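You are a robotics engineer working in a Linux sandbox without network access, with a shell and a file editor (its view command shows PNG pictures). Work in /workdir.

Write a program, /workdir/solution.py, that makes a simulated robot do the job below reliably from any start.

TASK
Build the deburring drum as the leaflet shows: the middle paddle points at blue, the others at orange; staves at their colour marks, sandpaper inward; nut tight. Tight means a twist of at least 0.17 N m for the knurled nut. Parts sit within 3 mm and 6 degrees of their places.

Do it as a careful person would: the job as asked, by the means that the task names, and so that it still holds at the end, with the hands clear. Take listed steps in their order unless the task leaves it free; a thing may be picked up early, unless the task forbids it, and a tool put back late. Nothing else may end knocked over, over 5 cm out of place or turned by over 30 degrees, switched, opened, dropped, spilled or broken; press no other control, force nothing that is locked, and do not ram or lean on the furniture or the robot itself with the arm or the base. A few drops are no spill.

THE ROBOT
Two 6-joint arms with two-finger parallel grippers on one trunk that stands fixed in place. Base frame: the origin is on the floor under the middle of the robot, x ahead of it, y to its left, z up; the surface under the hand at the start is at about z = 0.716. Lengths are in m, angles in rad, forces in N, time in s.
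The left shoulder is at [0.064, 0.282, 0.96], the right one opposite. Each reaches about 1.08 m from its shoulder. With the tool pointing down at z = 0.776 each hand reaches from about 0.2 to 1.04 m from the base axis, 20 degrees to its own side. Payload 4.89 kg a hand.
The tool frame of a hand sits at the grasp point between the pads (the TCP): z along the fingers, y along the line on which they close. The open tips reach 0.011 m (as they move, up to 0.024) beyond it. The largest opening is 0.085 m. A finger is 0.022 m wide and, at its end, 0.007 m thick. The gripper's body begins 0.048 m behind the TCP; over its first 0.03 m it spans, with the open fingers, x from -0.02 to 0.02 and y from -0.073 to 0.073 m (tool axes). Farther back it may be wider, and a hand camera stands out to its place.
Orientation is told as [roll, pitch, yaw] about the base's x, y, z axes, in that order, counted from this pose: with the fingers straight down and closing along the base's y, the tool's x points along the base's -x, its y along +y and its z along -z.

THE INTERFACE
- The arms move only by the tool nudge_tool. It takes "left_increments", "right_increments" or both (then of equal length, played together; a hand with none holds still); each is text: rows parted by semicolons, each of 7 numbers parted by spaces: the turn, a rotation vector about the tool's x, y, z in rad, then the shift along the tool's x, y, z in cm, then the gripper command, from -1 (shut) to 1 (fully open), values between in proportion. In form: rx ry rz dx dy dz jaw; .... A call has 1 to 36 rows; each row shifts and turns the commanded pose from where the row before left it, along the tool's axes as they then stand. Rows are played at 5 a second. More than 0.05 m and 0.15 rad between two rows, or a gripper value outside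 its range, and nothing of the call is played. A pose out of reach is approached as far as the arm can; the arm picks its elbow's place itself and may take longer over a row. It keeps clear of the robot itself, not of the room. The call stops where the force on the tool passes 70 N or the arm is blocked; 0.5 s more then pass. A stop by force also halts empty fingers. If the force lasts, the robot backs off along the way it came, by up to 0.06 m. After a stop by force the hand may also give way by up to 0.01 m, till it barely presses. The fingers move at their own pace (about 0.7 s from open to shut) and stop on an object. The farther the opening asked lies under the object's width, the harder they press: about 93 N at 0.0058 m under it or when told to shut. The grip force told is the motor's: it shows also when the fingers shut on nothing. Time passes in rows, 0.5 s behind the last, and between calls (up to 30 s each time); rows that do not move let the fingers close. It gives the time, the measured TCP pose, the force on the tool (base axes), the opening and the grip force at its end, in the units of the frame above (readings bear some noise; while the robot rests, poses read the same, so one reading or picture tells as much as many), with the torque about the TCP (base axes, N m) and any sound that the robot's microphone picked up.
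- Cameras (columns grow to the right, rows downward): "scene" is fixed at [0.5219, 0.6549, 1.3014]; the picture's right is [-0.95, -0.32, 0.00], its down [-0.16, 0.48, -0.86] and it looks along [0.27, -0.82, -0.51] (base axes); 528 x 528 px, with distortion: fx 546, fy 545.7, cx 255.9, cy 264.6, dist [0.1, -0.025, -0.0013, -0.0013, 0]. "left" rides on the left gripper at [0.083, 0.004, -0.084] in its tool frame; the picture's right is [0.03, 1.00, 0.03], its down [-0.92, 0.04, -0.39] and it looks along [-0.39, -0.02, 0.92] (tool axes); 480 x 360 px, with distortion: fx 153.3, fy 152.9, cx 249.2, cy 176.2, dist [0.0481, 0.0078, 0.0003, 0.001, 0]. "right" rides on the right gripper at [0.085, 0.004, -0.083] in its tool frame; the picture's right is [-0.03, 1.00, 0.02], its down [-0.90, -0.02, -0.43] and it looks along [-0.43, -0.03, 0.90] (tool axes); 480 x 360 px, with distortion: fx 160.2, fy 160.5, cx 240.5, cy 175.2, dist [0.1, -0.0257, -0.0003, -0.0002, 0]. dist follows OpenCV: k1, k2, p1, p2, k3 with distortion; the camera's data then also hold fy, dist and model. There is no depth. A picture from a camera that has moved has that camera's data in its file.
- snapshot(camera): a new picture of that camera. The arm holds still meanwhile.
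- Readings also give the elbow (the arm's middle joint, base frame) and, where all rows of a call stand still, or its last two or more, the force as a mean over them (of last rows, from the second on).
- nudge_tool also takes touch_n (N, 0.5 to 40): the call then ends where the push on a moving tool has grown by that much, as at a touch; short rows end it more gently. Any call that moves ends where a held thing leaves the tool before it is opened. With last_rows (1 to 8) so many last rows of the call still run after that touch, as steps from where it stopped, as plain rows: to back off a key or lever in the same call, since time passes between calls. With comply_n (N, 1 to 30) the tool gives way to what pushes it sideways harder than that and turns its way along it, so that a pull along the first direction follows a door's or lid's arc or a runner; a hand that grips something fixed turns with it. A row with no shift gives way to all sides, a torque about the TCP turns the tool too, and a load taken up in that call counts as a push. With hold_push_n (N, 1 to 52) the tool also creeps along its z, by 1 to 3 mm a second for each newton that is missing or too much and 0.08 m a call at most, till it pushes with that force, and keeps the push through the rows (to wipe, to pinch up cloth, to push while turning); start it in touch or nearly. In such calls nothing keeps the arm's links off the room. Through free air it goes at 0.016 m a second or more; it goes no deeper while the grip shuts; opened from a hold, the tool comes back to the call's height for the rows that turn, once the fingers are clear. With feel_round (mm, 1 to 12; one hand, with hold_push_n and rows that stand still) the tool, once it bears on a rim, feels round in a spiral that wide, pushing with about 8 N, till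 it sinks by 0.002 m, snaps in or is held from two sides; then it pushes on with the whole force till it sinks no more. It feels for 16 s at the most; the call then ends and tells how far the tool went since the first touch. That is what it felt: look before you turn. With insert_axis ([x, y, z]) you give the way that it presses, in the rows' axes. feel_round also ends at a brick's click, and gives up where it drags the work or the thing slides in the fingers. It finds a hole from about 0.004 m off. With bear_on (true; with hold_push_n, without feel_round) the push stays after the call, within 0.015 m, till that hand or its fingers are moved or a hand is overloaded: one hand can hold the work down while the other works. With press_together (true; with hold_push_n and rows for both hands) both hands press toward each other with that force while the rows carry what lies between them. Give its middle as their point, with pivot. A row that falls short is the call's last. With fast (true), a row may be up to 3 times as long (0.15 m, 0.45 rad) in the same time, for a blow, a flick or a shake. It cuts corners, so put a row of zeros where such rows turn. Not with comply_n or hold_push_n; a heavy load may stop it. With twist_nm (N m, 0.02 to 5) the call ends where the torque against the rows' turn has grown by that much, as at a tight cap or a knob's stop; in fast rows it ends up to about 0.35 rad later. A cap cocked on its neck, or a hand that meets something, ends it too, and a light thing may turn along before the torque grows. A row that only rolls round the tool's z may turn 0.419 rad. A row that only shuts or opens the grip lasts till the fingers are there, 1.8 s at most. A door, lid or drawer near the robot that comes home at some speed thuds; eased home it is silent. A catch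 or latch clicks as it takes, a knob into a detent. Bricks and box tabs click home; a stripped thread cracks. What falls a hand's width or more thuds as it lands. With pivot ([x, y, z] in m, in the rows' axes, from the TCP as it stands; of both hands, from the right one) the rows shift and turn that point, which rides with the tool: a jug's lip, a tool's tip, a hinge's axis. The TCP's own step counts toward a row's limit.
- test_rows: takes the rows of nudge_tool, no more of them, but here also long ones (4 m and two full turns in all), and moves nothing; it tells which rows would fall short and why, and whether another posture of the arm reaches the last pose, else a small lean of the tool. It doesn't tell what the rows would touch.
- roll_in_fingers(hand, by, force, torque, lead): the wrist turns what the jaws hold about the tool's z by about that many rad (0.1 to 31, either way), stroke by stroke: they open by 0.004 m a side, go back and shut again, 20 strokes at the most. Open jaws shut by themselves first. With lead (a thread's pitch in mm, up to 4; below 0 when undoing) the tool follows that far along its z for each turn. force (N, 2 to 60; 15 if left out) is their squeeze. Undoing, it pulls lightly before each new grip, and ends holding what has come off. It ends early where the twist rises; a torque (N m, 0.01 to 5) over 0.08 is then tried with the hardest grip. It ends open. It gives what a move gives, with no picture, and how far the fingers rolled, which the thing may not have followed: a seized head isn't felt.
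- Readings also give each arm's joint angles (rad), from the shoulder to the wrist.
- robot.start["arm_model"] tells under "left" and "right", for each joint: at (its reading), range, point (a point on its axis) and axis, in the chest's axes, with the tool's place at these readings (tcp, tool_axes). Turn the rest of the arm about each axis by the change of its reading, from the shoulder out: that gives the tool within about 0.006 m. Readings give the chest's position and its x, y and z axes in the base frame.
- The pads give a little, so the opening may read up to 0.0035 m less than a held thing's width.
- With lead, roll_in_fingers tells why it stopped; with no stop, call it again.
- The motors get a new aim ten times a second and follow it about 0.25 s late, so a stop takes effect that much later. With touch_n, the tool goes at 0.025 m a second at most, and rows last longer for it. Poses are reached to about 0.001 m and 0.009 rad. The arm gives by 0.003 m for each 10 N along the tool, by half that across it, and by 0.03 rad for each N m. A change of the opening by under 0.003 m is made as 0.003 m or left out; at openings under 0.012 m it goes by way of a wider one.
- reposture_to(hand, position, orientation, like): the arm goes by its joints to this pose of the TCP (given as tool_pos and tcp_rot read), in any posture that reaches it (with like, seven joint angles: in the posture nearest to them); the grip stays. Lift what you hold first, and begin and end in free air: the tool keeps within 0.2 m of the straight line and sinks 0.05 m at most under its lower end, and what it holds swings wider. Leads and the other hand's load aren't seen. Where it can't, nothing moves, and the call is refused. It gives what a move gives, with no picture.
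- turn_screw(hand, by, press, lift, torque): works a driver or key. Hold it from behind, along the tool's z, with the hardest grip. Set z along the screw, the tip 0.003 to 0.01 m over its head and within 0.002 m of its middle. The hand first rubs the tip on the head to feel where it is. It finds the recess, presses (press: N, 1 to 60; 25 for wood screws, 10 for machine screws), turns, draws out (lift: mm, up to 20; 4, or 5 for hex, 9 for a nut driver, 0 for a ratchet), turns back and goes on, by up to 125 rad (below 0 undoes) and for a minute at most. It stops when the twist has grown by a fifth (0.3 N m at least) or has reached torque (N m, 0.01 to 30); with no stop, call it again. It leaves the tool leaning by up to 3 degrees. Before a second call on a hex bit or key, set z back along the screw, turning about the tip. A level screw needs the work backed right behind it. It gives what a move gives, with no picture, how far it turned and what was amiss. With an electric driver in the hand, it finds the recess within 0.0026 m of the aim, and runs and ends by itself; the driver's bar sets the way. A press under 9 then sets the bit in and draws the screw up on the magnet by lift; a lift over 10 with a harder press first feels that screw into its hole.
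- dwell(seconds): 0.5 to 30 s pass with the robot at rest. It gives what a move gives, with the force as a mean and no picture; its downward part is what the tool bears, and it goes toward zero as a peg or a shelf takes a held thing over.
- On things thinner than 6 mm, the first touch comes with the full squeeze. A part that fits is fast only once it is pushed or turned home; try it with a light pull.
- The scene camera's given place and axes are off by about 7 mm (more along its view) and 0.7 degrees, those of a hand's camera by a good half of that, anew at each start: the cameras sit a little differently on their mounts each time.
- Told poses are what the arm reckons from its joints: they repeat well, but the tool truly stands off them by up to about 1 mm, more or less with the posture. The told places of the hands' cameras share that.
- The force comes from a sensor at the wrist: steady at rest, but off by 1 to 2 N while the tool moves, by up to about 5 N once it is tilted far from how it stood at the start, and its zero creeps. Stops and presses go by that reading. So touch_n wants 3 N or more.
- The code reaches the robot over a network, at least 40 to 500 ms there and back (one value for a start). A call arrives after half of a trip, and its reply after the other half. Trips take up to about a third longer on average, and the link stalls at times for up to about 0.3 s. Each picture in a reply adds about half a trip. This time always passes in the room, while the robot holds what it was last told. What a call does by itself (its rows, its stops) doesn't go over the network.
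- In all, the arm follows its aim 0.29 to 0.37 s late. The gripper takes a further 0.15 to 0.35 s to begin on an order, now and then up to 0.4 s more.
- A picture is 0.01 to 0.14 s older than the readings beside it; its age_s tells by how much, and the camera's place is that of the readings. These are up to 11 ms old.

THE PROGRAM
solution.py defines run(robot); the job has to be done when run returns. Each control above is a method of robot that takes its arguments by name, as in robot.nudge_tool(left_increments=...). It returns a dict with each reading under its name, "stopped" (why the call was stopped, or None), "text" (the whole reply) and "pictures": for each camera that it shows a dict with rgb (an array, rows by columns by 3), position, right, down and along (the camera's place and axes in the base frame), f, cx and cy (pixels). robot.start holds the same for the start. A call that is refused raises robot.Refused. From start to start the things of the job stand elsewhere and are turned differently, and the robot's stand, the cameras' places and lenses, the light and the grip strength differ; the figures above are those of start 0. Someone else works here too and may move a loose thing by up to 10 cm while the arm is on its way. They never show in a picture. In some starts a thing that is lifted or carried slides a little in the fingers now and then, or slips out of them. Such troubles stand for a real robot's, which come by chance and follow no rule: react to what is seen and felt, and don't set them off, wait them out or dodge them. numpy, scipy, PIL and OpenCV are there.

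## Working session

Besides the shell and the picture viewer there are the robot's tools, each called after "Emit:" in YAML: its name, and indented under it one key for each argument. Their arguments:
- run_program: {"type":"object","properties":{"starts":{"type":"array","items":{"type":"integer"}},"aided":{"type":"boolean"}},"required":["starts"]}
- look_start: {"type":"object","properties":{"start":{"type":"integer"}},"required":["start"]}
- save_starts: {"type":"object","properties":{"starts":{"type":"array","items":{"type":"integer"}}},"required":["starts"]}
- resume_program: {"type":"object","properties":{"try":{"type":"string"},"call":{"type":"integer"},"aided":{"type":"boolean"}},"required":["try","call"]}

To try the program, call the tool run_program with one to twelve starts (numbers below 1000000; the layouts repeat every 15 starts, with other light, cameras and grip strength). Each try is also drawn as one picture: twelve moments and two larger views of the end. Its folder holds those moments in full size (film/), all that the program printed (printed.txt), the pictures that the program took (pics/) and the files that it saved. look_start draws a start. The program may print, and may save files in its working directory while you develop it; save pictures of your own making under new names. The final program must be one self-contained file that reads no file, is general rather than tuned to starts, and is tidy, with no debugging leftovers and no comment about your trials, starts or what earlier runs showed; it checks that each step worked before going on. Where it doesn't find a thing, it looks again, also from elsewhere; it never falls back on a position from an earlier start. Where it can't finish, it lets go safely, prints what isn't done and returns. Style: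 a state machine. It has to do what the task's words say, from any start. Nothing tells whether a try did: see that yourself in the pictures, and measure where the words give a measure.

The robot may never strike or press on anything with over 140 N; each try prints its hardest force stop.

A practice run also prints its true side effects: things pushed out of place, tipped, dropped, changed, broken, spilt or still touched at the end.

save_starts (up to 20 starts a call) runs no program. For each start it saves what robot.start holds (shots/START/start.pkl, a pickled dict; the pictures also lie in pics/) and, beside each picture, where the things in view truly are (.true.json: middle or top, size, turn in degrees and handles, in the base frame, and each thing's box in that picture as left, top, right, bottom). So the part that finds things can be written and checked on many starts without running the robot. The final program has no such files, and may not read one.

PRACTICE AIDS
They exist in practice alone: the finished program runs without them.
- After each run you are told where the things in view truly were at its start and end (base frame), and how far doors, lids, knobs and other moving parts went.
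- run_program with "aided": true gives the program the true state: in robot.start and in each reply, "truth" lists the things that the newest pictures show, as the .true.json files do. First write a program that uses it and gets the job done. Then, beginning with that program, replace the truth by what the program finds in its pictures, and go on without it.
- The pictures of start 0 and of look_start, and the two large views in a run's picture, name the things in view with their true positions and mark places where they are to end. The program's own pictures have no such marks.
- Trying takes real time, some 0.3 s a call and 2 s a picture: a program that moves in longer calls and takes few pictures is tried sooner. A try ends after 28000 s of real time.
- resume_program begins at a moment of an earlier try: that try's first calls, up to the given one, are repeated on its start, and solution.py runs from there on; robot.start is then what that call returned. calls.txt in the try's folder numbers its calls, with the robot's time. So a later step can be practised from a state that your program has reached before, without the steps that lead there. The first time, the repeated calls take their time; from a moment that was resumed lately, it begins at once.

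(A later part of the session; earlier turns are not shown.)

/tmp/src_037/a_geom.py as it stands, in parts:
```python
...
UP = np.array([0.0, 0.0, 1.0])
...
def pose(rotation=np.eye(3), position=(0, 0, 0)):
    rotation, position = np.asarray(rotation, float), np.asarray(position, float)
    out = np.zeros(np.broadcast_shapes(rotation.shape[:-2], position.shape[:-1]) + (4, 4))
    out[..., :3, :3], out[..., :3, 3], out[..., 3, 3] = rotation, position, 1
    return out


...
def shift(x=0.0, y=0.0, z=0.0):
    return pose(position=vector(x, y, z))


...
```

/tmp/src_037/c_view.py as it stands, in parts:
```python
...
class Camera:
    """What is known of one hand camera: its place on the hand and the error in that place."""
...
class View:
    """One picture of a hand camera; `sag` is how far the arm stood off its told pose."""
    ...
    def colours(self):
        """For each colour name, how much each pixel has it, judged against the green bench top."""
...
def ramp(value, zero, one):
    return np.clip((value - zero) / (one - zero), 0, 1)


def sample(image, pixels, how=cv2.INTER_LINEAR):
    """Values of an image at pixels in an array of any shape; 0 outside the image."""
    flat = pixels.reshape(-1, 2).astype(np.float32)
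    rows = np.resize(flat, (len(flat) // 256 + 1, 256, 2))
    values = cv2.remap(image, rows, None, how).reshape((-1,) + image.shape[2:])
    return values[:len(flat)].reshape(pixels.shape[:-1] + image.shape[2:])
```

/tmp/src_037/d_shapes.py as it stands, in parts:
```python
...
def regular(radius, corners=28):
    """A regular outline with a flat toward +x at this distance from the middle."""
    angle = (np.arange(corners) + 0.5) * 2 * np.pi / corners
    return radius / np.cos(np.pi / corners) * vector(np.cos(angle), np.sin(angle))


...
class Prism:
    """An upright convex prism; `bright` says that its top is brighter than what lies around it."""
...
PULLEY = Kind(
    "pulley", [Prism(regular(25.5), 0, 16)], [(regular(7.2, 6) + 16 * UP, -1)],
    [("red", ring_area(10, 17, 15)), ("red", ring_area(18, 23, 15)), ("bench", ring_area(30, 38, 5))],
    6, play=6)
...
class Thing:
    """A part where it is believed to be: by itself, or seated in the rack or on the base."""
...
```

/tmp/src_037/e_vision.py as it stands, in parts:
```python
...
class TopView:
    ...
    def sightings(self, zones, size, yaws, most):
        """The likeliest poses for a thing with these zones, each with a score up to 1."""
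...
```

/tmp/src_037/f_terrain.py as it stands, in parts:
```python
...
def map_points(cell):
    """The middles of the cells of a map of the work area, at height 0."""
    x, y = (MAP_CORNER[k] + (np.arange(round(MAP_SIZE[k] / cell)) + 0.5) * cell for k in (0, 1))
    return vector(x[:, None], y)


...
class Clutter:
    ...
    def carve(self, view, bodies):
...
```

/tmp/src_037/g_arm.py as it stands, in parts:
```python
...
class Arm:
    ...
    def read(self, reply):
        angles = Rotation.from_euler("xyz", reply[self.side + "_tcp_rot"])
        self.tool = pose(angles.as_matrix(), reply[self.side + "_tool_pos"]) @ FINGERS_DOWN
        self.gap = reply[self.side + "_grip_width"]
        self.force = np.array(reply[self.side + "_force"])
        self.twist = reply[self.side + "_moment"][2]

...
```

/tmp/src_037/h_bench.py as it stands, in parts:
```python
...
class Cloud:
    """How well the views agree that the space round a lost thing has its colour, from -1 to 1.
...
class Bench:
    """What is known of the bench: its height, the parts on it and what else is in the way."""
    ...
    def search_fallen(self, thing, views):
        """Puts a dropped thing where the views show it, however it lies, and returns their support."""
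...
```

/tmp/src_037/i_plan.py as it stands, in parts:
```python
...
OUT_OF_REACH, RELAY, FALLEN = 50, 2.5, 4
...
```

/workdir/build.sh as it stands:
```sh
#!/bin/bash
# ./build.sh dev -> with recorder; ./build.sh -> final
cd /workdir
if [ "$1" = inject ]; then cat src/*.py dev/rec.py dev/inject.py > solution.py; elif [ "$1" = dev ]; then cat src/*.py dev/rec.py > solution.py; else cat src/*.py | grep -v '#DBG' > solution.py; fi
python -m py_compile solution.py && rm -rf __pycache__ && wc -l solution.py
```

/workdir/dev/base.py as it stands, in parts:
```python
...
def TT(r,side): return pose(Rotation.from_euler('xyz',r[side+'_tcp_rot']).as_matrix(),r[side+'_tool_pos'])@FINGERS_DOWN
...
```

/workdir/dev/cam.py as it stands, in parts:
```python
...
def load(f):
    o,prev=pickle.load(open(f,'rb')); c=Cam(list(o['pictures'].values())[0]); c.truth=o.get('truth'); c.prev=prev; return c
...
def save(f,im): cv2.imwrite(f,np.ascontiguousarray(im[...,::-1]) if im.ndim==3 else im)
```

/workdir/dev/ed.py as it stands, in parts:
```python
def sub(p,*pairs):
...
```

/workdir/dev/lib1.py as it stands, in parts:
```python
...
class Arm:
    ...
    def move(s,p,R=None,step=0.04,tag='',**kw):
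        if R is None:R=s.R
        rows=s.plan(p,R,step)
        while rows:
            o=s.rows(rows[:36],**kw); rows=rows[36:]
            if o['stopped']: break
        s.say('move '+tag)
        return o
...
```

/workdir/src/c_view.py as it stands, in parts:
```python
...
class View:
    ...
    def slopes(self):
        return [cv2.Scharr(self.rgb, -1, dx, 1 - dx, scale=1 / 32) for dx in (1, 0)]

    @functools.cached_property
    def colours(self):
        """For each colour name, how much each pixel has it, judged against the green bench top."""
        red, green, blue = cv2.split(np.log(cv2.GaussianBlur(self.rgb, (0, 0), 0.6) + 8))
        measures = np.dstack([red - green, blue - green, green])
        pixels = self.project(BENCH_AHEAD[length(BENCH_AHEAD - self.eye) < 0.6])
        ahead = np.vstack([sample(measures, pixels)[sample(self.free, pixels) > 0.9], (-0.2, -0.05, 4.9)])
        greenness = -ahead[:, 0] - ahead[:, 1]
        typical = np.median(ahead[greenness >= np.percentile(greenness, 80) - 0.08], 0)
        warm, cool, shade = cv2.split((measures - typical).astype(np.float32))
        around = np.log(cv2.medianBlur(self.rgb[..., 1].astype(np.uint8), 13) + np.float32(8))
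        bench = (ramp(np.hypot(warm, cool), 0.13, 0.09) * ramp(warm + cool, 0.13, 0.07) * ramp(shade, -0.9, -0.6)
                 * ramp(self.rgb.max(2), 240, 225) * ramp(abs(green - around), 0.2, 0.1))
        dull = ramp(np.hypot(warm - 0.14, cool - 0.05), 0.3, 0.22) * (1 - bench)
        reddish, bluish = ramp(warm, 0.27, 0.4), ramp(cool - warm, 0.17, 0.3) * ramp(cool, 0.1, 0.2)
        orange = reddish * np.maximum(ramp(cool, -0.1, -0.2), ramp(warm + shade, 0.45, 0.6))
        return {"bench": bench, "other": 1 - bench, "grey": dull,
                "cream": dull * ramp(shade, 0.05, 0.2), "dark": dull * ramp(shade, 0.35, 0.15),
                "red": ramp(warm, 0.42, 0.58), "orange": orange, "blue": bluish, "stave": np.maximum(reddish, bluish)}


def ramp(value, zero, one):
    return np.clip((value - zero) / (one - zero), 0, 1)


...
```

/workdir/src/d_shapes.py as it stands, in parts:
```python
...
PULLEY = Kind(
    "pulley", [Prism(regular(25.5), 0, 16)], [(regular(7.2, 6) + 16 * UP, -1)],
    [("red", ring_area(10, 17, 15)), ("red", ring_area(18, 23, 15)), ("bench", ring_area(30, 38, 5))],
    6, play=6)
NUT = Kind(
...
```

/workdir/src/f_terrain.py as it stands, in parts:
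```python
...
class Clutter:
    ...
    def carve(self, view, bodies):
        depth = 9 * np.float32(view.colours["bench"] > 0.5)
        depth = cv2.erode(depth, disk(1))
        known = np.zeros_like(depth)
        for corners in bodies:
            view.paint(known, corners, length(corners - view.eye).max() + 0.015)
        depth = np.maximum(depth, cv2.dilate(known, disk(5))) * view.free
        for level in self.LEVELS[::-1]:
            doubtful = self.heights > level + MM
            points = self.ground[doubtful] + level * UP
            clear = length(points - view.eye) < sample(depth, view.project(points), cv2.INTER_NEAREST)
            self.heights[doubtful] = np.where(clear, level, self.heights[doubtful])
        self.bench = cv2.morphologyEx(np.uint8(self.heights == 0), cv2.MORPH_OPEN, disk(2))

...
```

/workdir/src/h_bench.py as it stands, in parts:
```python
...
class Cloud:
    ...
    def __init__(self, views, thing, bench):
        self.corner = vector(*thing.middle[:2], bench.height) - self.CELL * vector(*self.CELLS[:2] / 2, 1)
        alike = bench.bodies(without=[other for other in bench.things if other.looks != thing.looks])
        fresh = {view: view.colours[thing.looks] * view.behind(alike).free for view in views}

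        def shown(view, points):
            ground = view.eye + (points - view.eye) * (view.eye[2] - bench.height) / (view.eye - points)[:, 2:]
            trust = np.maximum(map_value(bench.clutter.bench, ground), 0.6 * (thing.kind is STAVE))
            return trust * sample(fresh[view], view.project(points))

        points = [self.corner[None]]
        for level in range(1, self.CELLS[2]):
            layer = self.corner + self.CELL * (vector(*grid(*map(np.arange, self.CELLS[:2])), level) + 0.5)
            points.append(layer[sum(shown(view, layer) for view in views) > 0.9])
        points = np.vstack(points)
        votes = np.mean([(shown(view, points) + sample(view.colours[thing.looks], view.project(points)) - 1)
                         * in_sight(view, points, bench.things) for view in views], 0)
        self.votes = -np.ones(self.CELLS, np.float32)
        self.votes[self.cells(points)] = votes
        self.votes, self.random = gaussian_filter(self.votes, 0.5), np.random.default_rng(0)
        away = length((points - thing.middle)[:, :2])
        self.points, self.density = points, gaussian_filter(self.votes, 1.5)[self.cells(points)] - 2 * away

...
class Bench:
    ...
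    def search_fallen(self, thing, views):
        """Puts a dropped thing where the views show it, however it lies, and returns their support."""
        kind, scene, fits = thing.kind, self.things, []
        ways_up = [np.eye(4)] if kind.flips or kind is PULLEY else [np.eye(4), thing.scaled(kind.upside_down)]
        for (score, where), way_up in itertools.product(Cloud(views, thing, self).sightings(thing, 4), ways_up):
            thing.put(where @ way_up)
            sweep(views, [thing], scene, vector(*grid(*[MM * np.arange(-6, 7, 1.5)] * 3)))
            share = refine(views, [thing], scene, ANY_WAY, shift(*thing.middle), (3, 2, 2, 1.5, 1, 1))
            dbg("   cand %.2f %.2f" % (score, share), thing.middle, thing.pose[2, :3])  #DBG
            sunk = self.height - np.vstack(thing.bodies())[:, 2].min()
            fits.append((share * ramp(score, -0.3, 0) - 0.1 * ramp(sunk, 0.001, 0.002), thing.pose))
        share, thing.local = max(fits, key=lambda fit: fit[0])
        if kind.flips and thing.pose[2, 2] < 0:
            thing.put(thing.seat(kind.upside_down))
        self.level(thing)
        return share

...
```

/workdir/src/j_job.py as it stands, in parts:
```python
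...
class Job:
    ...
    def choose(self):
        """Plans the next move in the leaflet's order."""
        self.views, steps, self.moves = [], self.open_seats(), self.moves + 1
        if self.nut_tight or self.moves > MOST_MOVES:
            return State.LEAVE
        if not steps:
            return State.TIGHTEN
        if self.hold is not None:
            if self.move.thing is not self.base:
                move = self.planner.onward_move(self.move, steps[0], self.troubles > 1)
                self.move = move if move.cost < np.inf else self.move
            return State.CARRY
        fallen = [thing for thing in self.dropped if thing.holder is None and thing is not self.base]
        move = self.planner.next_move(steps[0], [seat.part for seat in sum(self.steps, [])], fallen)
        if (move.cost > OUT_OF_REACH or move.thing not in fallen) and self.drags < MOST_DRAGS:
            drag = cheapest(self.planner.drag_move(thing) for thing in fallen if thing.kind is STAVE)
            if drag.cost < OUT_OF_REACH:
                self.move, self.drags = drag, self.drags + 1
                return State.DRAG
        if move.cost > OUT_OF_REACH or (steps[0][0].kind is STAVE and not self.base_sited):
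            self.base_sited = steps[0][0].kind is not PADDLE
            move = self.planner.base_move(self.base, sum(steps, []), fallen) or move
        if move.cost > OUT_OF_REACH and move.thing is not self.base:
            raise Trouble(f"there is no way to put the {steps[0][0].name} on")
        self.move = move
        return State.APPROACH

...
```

View /tmp/m.png

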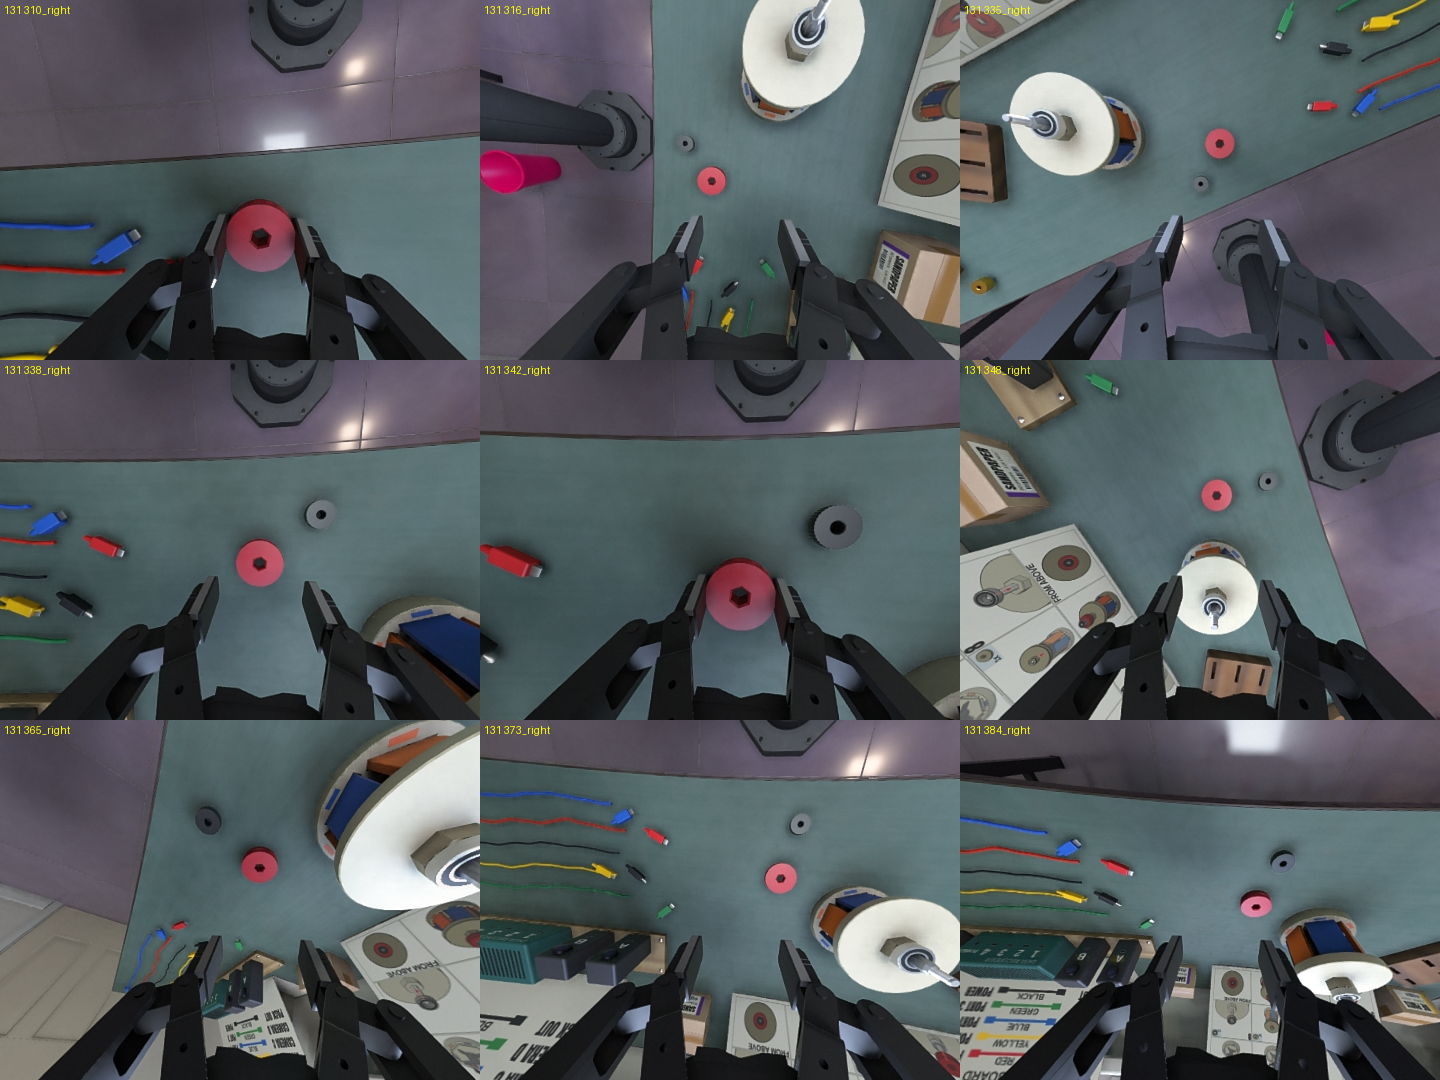

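```bash
cd /workdir && export OMP_NUM_THREADS=1 OPENBLAS_NUM_THREADS=1; cat runs/038_start131/pics/365_right.json; echo; cat src/e_vision.py; cat dev/ed.py; cat dev/inject_drop.py
```

```text
{"position": [0.6827, 0.0101, 0.9375], "right": [0.8723, 0.4849, -0.064], "down": [0.3944, -0.6199, 0.6785], "along": [0.2893, -0.617, -0.7319], "f": 164.3, "cx": 248.5, "cy": 178.1, "fy": 163.6, "dist": [0.0665, -0.006, -0.0017, -0.0009, 0], "model": "radial", "age_s": 0.049}


# ------------------------------------------------- fitting parts to pictures

def in_sight(view, points, things):
    seen = sample(view.free, view.project(points)) > 0.9
    for thing in things:
        if seen.any():
            seen[seen] = ~thing.hides(points[seen], view.eye)
    return seen


class Outline:
    """Those edges of some things that a view should show, past all things in `scene`."""

    def __init__(self, view, things, scene):
        edges = np.vstack([thing.size * thing.kind.edges[:, :6] @ thing.pose[:3, :3].T for thing in things])
        points = np.vstack([thing.points(thing.kind.edges[:, 0]) for thing in things])
        sign = np.concatenate([thing.kind.edges[:, 6, 0] for thing in things])
        self.lead, self.view = things[0], view
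        pixels = view.project(points)
        normal = unit(view.project(points + 1e-4 * edges[:, 1]) - pixels) @ [[0, 1], [-1, 0]]
        widths = dot(view.project(points[:, None] + edges[:, 4:6]) - pixels[:, None], normal[:, None])
        facing = dot(edges[:, 2:4], unit(view.eye - points)[:, None])
        drawn = dot(edges[:, 2], edges[:, 3]) > 0.5
        crease = (facing > 0).all(1) & ~drawn & (sign == 0)
        keep = np.where(drawn | (sign != 0), facing[:, 0] > 0.2, (facing > 0).any(1))
        keep &= ~crease | (abs(widths).min(1) > 3)
        keep[keep] = in_sight(view, points[keep], things + [other for other in scene if other not in things])
        self.points, self.pixels, self.normal = points[keep], pixels[keep], normal[keep]
        self.local = carry(inverse(self.lead.pose), self.points) / self.lead.size
        self.sign, self.crease = (sign * np.sign(widths[:, 0]))[keep], crease[keep]

    def contrast(self, pixels, how=cv2.INTER_LINEAR):
        """How strongly the picture steps across each edge at these pixels, and which way."""
        slopes = [sample(image, pixels, how) for image in self.view.slopes]
        x, y = self.normal.T[..., None]
        across, along = slopes[0] * x + slopes[1] * y, slopes[0] * y - slopes[1] * x
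        rising = np.sign(across.sum(-1))
        return np.maximum(length(across) - 0.5 * length(along), 0) * (rising * self.sign >= 0), rising

    def scores(self, offsets):
        """How well the outline fits when the things are shifted by each of the offsets."""
        strength, _ = self.contrast(self.view.project(self.points + offsets[:, None]))
        return (np.sqrt(np.minimum(strength / 60, 1)) - 0.3) @ np.where(self.crease, 0.3, 1)

    def match(self, reach):
        """Finds each edge in the picture within `reach` pixels of where it is expected."""
        steps = np.linspace(-reach - 0.5, reach + 0.5, int(8 * reach) + 5)
        strength, rising = self.contrast(self.pixels + steps[:, None, None] * self.normal, cv2.INTER_CUBIC)
        before, here, after = strength[:-2], strength[1:-1], strength[2:]
        peaks = here * ((here >= before) & (here > after))
        best = (peaks / (1 + (steps[1:-1, None] / reach) ** 2)).argmax(0), np.arange(len(self.points))
        between = (after - before)[best] / np.maximum((4 * here - 2 * after - 2 * before)[best], 1e-6)
        self.miss = steps[1:-1][best[0]] + np.clip(between, -0.5, 0.5) * (steps[1] - steps[0])
        self.found = self.pixels + self.miss[:, None] * self.normal
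        self.clarity, self.rising = ramp(peaks[best], 3, 16), rising[1:-1][best]
        return self

    def equations(self, spread):
        """Misses in pixels, their weights, and how a shift of each point would change them."""
        self.points = self.lead.points(self.local)
        pixels = self.view.project(self.points)
        miss = dot(self.found - pixels, self.normal) - self.view.camera.bloom * self.rising
        slope = dot(self.view.project(self.points[:, None] + 1e-5 * np.eye(3)) - pixels[:, None],
                    self.normal[:, None]) / 1e-5
        return miss, 4 * self.clarity * np.where(self.crease, 0.5, 1) / (1 + (miss / spread) ** 2), slope

    def leverage(self, slope, frame):
        """How the misses change with shifts along and turns about the axes of a frame."""
        return np.c_[slope @ frame[:3, :3], np.cross(self.points - frame[:3, 3], slope) @ frame[:3, :3]]


def support(outlines):
    """The share of the expected edges that the pictures show; it is low where few were expected."""
    there = np.concatenate([((o.clarity > 0.25) & (abs(o.miss) < 1.0))[~o.crease] for o in outlines])
    return there.sum() / (len(there) + 4)


class Estimate:
    """Least squares over named groups of unknowns, each with a spread that it is expected within."""

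    def __init__(self, spreads):
        ends = np.cumsum([len(spread) for spread in spreads.values()])
        self.columns = {name: np.arange(end - len(spreads[name]), end) for name, end in zip(spreads, ends)}
        self.prior = 1 / np.maximum(np.concatenate(list(spreads.values())), 1e-6) ** 2
        self.values = np.zeros(len(self.prior))

    def __getitem__(self, name):
        return self.values[self.columns[name]]

    def motion(self, name):
        return shift(*self[name][:3]) @ turn(*self[name][3:6])

    def improve(self, equations):
        matrix, pull = np.diag(self.prior), -self.prior * self.values
        for miss, weight, terms in equations:
            columns = np.concatenate([self.columns[name] for name in terms])
            slopes = np.column_stack(list(terms.values()))
            matrix[np.ix_(columns, columns)] += slopes.T * weight @ slopes
            pull[columns] += slopes.T @ (weight * miss)
        self.values += np.linalg.solve(matrix, pull)


def nearby(radius):
    """Level offsets up to this size."""
    steps = np.linspace(-radius, radius, 2 * int(radius / (1.2 * MM)) + 1)
    return vector(*grid(steps, steps))


def sweep(views, group, scene, offsets, yaws=(0.0,)):
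    """Shifts and turns a thing, with what it holds, to where its edges fit best."""
    thing, start, best = group[0], group[0].local, -np.inf
    for yaw in yaws:
        thing.local = spun(start, yaw)
        scores = sum(Outline(view, group, scene).scores(offsets) for view in views)
        if scores.max() > best:
            best, where = scores.max(), shift(*offsets[scores.argmax()]) @ thing.local
    thing.local = where
    return best


ON_THE_BENCH = (5 * MM, 5 * MM, 0.3 * MM, 0, 0, 10 * DEG)
ANY_WAY = (5 * MM,) * 3 + (10 * DEG,) * 3


def refine(views, group, scene, spread=ON_THE_BENCH, frame=None, reaches=(2, 1.5, 1, 1)):
    """Fits a thing, with what it holds, to the edges in the views and returns their support.

    `spread` says how far it may be off along and about the axes of `frame`.
    """
    thing, start = group[0], group[0].local
    frame = shift(*thing.position) if frame is None else frame
    estimate = Estimate({"move": spread, "bloom": [0.3]})
    for reach in reaches:
        outlines, equations = [Outline(view, group, scene).match(reach) for view in views], []
        for outline in outlines:
            miss, weight, slope = outline.equations(0.7 * reach)
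            equations.append((miss - estimate["bloom"] * outline.rising, weight,
                              {"move": outline.leverage(slope, frame), "bloom": outline.rising}))
        estimate.improve(equations)
        thing.local = frame @ estimate.motion("move") @ inverse(frame) @ start
    return support(outlines)


def outline_of_base(view, base):
    """Matches the base in one view by itself, while the camera, the size and the height are in doubt."""
    plates = [Thing(PLATE, base.pose, base.size * factor) for factor in np.linspace(0.88, 1.12, 11)]
    plate = max(plates, key=lambda plate: sweep([view], [plate], [], nearby(0.028)))
    trial = Thing(BASE, plate.pose, plate.size)
    sweep([view], [trial], [], nearby(0.0012), np.arange(-30, 30, 4) * DEG)
    share = refine([view], [trial], [], (5 * MM, 5 * MM, 10 * MM, 0.4 * DEG, 0.4 * DEG, 10 * DEG))
    outline = Outline(view, [trial], []).match(1)
    return share * (len(outline.points) > 120), outline


class Calibration:
    """Fits the cameras' errors, the bench's height, the parts' size and their places together."""

    def __init__(self, views, things):
        self.views, self.things = views, things
        self.places = {thing: thing.pose for thing in things if thing.holder is None}
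        self.cameras, self.size = {view.camera: view.camera.bloom for view in views}, things[0].size
        self.estimate = Estimate({
            "height": [0.03], "size": [0.08],
            **{camera: [3 * MM] * 3 + [0.35 * DEG] * 3 + [0.3] for camera in self.cameras},
            **{view: [0.3 * MM] * 3 + [0.03 * DEG] * 3 for view in views},
            **{thing: [0.02, 0.02, 0.3] for thing in self.places}})
        for name, error in [(c, c.error) for c in self.cameras] + [(view, view.sag) for view in views]:
            self.estimate.values[self.estimate.columns[name][:6]] = np.r_[error[:3, 3], rotvec(error)]

    def improve(self, outlines, spread):
        estimate, equations = self.estimate, []
        for outline in outlines:
            view, thing = outline.view, outline.lead
            miss, weight, slope = outline.equations(spread)
            by_view, by_thing = -outline.leverage(slope, view.pose), outline.leverage(slope, shift(*thing.position))
            equations.append((miss, weight, {
                "height": slope[:, 2], "size": dot(slope, outline.points - thing.position) / thing.size,
                view.camera: np.c_[by_view, outline.rising], view: by_view, thing: by_thing[:, [0, 1, 5]]}))
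        estimate.improve(equations)
        for camera, bloom in self.cameras.items():
            camera.error, camera.bloom = estimate.motion(camera), bloom + estimate[camera][6]
        for view in self.views:
            view.sag = estimate.motion(view)
        for thing in self.things:
            thing.size = self.size + estimate["size"][0]
        for thing, place in self.places.items():
            thing.put(shift(*estimate[thing][:2], *estimate["height"]) @ spun(place, estimate[thing][2]))


class TopView:
    """The colours of several views, laid over each other as seen from above."""

    CELL = 0.003

    def __init__(self, views, bench_height):
        self.views, self.ground = views, map_points(self.CELL) + bench_height * UP
        self.layer = functools.cache(self._layer)

    def _layer(self, colour, height):
        points, total, weights = self.ground[::4, ::4] + height * UP + (1.5 * self.CELL, 1.5 * self.CELL, 0), 0, 1e-3
        size = self.ground.shape[1::-1]
        for view in self.views:
            way = view.eye - points
            pixels = cv2.resize(view.project(points).astype(np.float32), size)
            weight = cv2.resize((way[..., 2] ** 2 / length(way) ** 5).astype(np.float32), size)
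            weight *= cv2.remap(view.free, pixels, None, cv2.INTER_LINEAR)
            total = total + weight * cv2.remap(view.colours[colour], pixels, None, cv2.INTER_LINEAR)
            weights = weights + weight
        return total / weights

    def sightings(self, zones, size, yaws, most):
        """The likeliest poses for a thing with these zones, each with a score up to 1."""
        best, best_yaw = np.zeros((2,) + self.ground.shape[:2])
        for yaw in yaws:
            score = 1
            for colour, points in zones:
                cells = np.round(carry(turn(z=yaw), size * points)[:, :2] / self.CELL).astype(int)
                reach = abs(cells).max()
                kernel = np.zeros((2 * reach + 1,) * 2, np.float32)
                np.add.at(kernel, tuple((cells + reach).T), 1 / len(cells))
                score = score * cv2.filter2D(self.layer(colour, round(size * points[0, 2], 3)), -1, kernel)
            best_yaw[score > best], best = yaw, np.maximum(score, best)
        found = []
        while len(found) < most and best.max() > 0.05:
            cell = np.unravel_index(best.argmax(), best.shape)
            found.append((best[cell], shift(*self.ground[cell]) @ turn(z=best_yaw[cell])))
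            best[length(self.ground - self.ground[cell]) < length(zones[0][1][:, :2]).max() + 0.012] = 0
        return found
def sub(p,*pairs):
    p='/workdir/src/'+p+'.py';s=open(p).read()
    for a,b in zip(pairs[::2],pairs[1::2]):
        if isinstance(a,tuple):
            i=s.index(a[0]);j=s.index(a[1],i) if a[1] else len(s);s=s[:i]+b+s[j:]
        else:
            assert a in s,(p,a); s=s.replace(a,b)
    open(p,'w').write(s)

# ---- dev-only: lets parts fall on purpose to exercise the recovery
_follow, _rng, _done = Arm.follow, None, set()
MOST_TROUBLES = 4
_P = {PADDLE: .5, STAVE: 0, BASE: .7, DISC: .8, BEARING: .8, PULLEY: .8, NUT: .9}
def _inject(self, legs, **o):
    global _rng
    if _rng is None:
        _rng = np.random.default_rng(_zlib.crc32(REC.start['pictures']['left']['rgb'].tobytes())); _rng.random()
    t = JOB.move and JOB.move.thing
    if STATE is State.CARRY and t not in _done:
        _done.add(t)
        if _P[t.kind] and _rng.random() < _P[t.kind]:
            rows = np.concatenate(legs); n = len(rows); k = _rng.integers(5, n + 4); rows = rows[np.minimum(np.arange(k), n - 1)]
            while len(rows) > 36: self.play(rows[:30]); rows = rows[30:]
            self.jaws = np.r_[np.zeros(len(rows) - 4), np.full(4, max(self.gap + 0.006, 0.013))]; self.send(rows); self.jaws = 0; self.aim = self.tool
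            raise Trouble('injected %s %d/%d' % (t, k, n))
    return _follow(self, legs, **o)
Arm.follow = _inject
```

```bash
cd /workdir && export OMP_NUM_THREADS=1 OPENBLAS_NUM_THREADS=1; cat > dev/t_pul.py <<'E'
exec(open('/workdir/dev/base.py').read())
from PIL import Image
st=pickle.load(open('/workdir/shots/0/start.pkl','rb'));cam=Camera(st['pictures']['right'],TT(st,'right'))
def V(n):
    f='/workdir/runs/038_start131/pics/%d_right'%n;p=json.load(open(f+'.json'));p['rgb']=np.array(Image.open(f+'.png').convert('RGB'));return View(p,cam,.06)
for ns in ((352,354,356,358),(360,363,365,367)):
    vs=[V(n) for n in ns];B=Bench();B.height=.7255;B.size=.98;B.carve(vs)
    t=Thing(PULLEY,shift(.75,-.1,.8),.98);B.stock=[t];B.missing=[t]
    print([ (round(s,2),w[2,2].round(2)) for s,w in Cloud(vs,t,B).sightings(t,4)])
    print(B.search_fallen(t,vs),t.middle,t.pose[2,2],t.upturned)
E
python dev/t_pul.py
```

```text
[(np.float32(-0.38), np.float64(1.0)), (np.float32(-0.04), np.float64(0.58)), (np.float32(-0.38), np.float64(1.0)), (np.float32(-0.06), np.float64(0.56)), (np.float32(-0.38), np.float64(1.0)), (np.float32(-0.04), np.float64(0.59)), (np.float32(-0.38), np.float64(1.0)), (np.float32(-0.04), np.float64(0.54))]
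0.35799504155698025 [ 0.746 -0.098  0.736] 0.8392845825560025 False
[(np.float32(-0.12), np.float64(1.0)), (np.float32(0.09), np.float64(-0.59)), (np.float32(-0.13), np.float64(1.0)), (np.float32(0.1), np.float64(0.56)), (np.float32(-0.12), np.float64(1.0)), (np.float32(0.1), np.float64(0.57)), (np.float32(-0.12), np.float64(1.0)), (np.float32(0.09), np.float64(0.6))]
0.5709703266620636 [ 0.745 -0.098  0.733] 0.9999999999999988 False
```

```bash
cd /workdir && export OMP_NUM_THREADS=1 OPENBLAS_NUM_THREADS=1; python - <<'E'
exec(open('dev/ed.py').read())
sub('d_shapes','''    "pulley", [Prism(regular(25.5), 0, 16)], [(regular(7.2, 6) + 16 * UP, -1)],''','''    "pulley", [Prism(regular(25.5), 0, 16)], [(regular(7.2, 6) + 16 * UP, -1), (regular(7.2, 6)[::-1], -1)],''',
'''    6, play=6)''','''    6, flips=True, play=6)''')
sub('h_bench','if kind.flips or kind is PULLEY else','if kind.flips else',
'view.colours[thing.looks] * view','view.colour(thing.looks) * view','sample(view.colours[thing.looks],','sample(view.colour(thing.looks),')
sub('f_terrain','view.colours["bench"]','view.colour("bench")')
sub('e_vision','view.colours[colour]','view.colour(colour)',
'''        slopes = [sample(image, pixels, how) for image in self.view.slopes]''','''        slopes = [sample(image, pixels, how) / np.float32(32) for image in self.view.slopes]''',
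'''        self.views, self.ground = views, map_points(self.CELL) + bench_height * UP
        self.layer = functools.cache(self._layer)

    def _layer(self, colour, height):
''','''        self.views, self.ground, self.layers = views, map_points(self.CELL) + bench_height * UP, {}

    def layer(self, colour, height):
        if (colour, height) not in self.layers:
            self.layers[colour, height] = self.blend(colour, height)
        return self.layers[colour, height]

    def blend(self, colour, height):
''')
sub('c_view','''        return [cv2.Scharr(self.rgb, -1, dx, 1 - dx, scale=1 / 32) for dx in (1, 0)]
''','''        """How the picture changes to the right and downward, over 32 pixels."""
        return [np.int16(cv2.Scharr(self.rgb, -1, dx, 1 - dx)) for dx in (1, 0)]

    def colour(self, name):
        """How much each pixel has this colour, from 0 to 1."""
        return self.colours[name] / np.float32(255)
''',
'''"""For each colour name, how much each pixel has it, judged against the green bench top."""''','''"""A grey picture for each colour name; colours are judged against the green bench top."""''',
('        return {"bench": bench','\n\ndef ramp'),'''        shares = {"bench": bench, "other": 1 - bench, "grey": dull, "cream": dull * ramp(shade, 0.05, 0.2),
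                  "dark": dull * ramp(shade, 0.35, 0.15), "red": ramp(warm, 0.42, 0.58), "orange": orange,
                  "blue": bluish, "stave": np.maximum(reddish, bluish)}
        return {name: np.uint8(255 * share + 0.5) for name, share in shares.items()}
''')
sub('j_job','''        if move.cost > OUT_OF_REACH and move.thing is not self.base:
''','''        if move.cost > OUT_OF_REACH and move.thing is not self.base:
            self.bench.missing += fallen
''')
E
./build.sh; python dev/replay.py 036_88 | head -8; sed -n 1,40p src/a_geom.py
```

```text
2142 solution.py
import 94 94
3 SURVEY rss 149 peak 164 cpu 1.7
28 CALIBRATE rss 210 peak 240 cpu 10.5
28 FIND rss 210 peak 248 cpu 10.3
30 READ_STAVES rss 230 peak 252 cpu 2.5
30 CHOOSE rss 200 peak 230 cpu 0.3
APPROACH: the right arm did not get there
RECOVER: the right arm did not get there
"""Builds the deburring drum with two arms and their hand cameras.

Lengths are in metres unless a name says mm; a pose is a 4 x 4 matrix in the base frame.
"""
import copy
import dataclasses
import enum
import functools
import itertools

import cv2
import numpy as np
from scipy.ndimage import gaussian_filter
from scipy.optimize import linear_sum_assignment
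from scipy.spatial.transform import Rotation, Slerp

MM = 0.001
DEG = np.pi / 180
UP = np.array([0.0, 0.0, 1.0])
SIDES = ("left", "right")


class Trouble(Exception):
    """A step did not work; the state machine looks again and retries."""


# ---------------------------------------------------------------- geometry

def pose(rotation=np.eye(3), position=(0, 0, 0)):
    rotation, position = np.asarray(rotation, float), np.asarray(position, float)
    out = np.zeros(np.broadcast_shapes(rotation.shape[:-2], position.shape[:-1]) + (4, 4))
    out[..., :3, :3], out[..., :3, 3], out[..., 3, 3] = rotation, position, 1
    return out


def vector(x=0.0, y=0.0, z=0.0):
    return np.stack(np.broadcast_arrays(x, y, z), -1).astype(float)


def shift(x=0.0, y=0.0, z=0.0):
```

```bash
cd /workdir && cat > dev/mo.py <<'E'
import sys,glob
from PIL import Image, ImageDraw
d=glob.glob('/workdir/runs/'+sys.argv[1].replace('_','_start'))[0]
fs=[glob.glob(f'{d}/pics/{int(n):03d}_*.png')[0] for n in sys.argv[2:]]
c=min(3,len(fs));W=Image.new('RGB',(480*c,360*((len(fs)+c-1)//c)))
for k,f in enumerate(fs):
    im=Image.open(f).convert('RGB');ImageDraw.Draw(im).text((4,4),f.split('/')[-1],fill='yellow');W.paste(im,(k%c*480,k//c*360))
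W.save('/tmp/m.png')
E
python dev/mo.py 038_131 240 242 264 266 270 287; sed -n 205,255p runs/038_start131/calls.txt | tr '\n' ';'
```

```text
205 588.2 s snapshot;206 591.2 s nudge_tool;207 593.0 s nudge_tool;208 600.4 s nudge_tool;209 602.2 s nudge_tool;210 619.8 s nudge_tool;211 620.9 s nudge_tool;212 622.1 s nudge_tool;213 623.3 s nudge_tool;214 625.6 s nudge_tool;215 638.0 s nudge_tool;216 639.2 s nudge_tool;217 642.2 s nudge_tool;218 659.8 s nudge_tool;219 661.1 s nudge_tool;220 662.5 s nudge_tool;221 665.6 s nudge_tool;222 666.8 s nudge_tool;223 670.2 s nudge_tool;224 670.5 s snapshot;225 674.9 s nudge_tool;226 675.3 s snapshot;227 680.4 s nudge_tool;228 680.8 s snapshot;229 684.2 s nudge_tool;230 684.5 s snapshot;231 687.5 s nudge_tool;232 688.7 s nudge_tool;233 696.1 s nudge_tool;234 701.7 s nudge_tool;235 707.1 s nudge_tool;236 709.3 s nudge_tool;237 712.6 s nudge_tool;238 714.8 s nudge_tool;239 716.8 s nudge_tool;240 723.5 s nudge_tool;241 729.9 s nudge_tool;242 732.1 s nudge_tool;243 734.7 s nudge_tool;244 737.1 s nudge_tool;245 737.4 s snapshot;246 741.3 s nudge_tool;247 742.8 s nudge_tool;248 743.2 s snapshot;249 748.3 s nudge_tool;250 750.7 s nudge_tool;251 751.0 s snapshot;252 753.8 s nudge_tool;253 757.2 s nudge_tool;254 757.5 s snapshot;255 758.8 s nudge_tool;
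```

View /tmp/m.png

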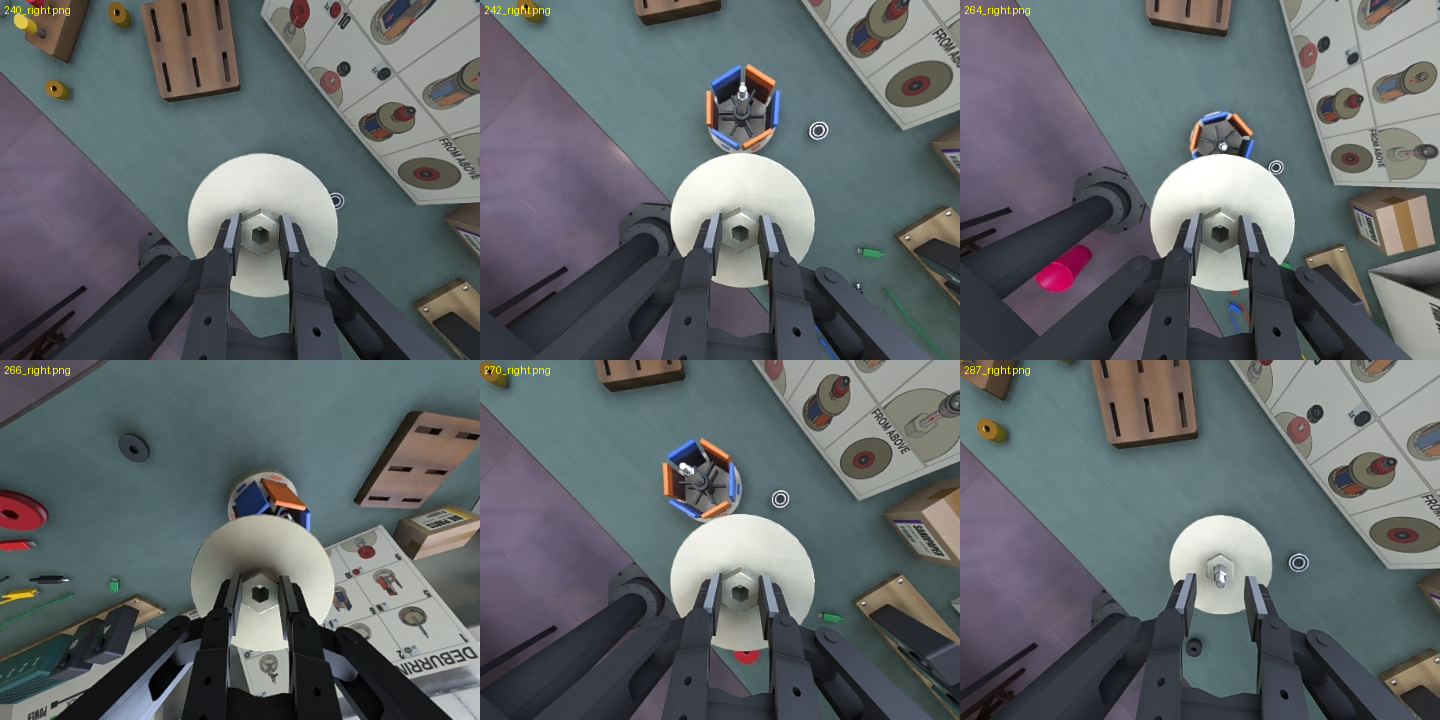

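```bash
cd /workdir && cat > build.sh <<'E'
#!/bin/bash
# ./build.sh dev -> with recorder; ./build.sh inject[_drop|_flip] -> stress test; ./build.sh -> final
cd /workdir
case "$1" in
 inject*) cat src/*.py dev/rec.py dev/$1.py > solution.py;;
 dev) cat src/*.py dev/rec.py > solution.py;;
 *) cat src/*.py | grep -v '#DBG' > solution.py;;
esac
python -m py_compile solution.py && rm -rf __pycache__ && wc -l solution.py
E
./build.sh inject_drop
```

```text
2239 solution.py
```

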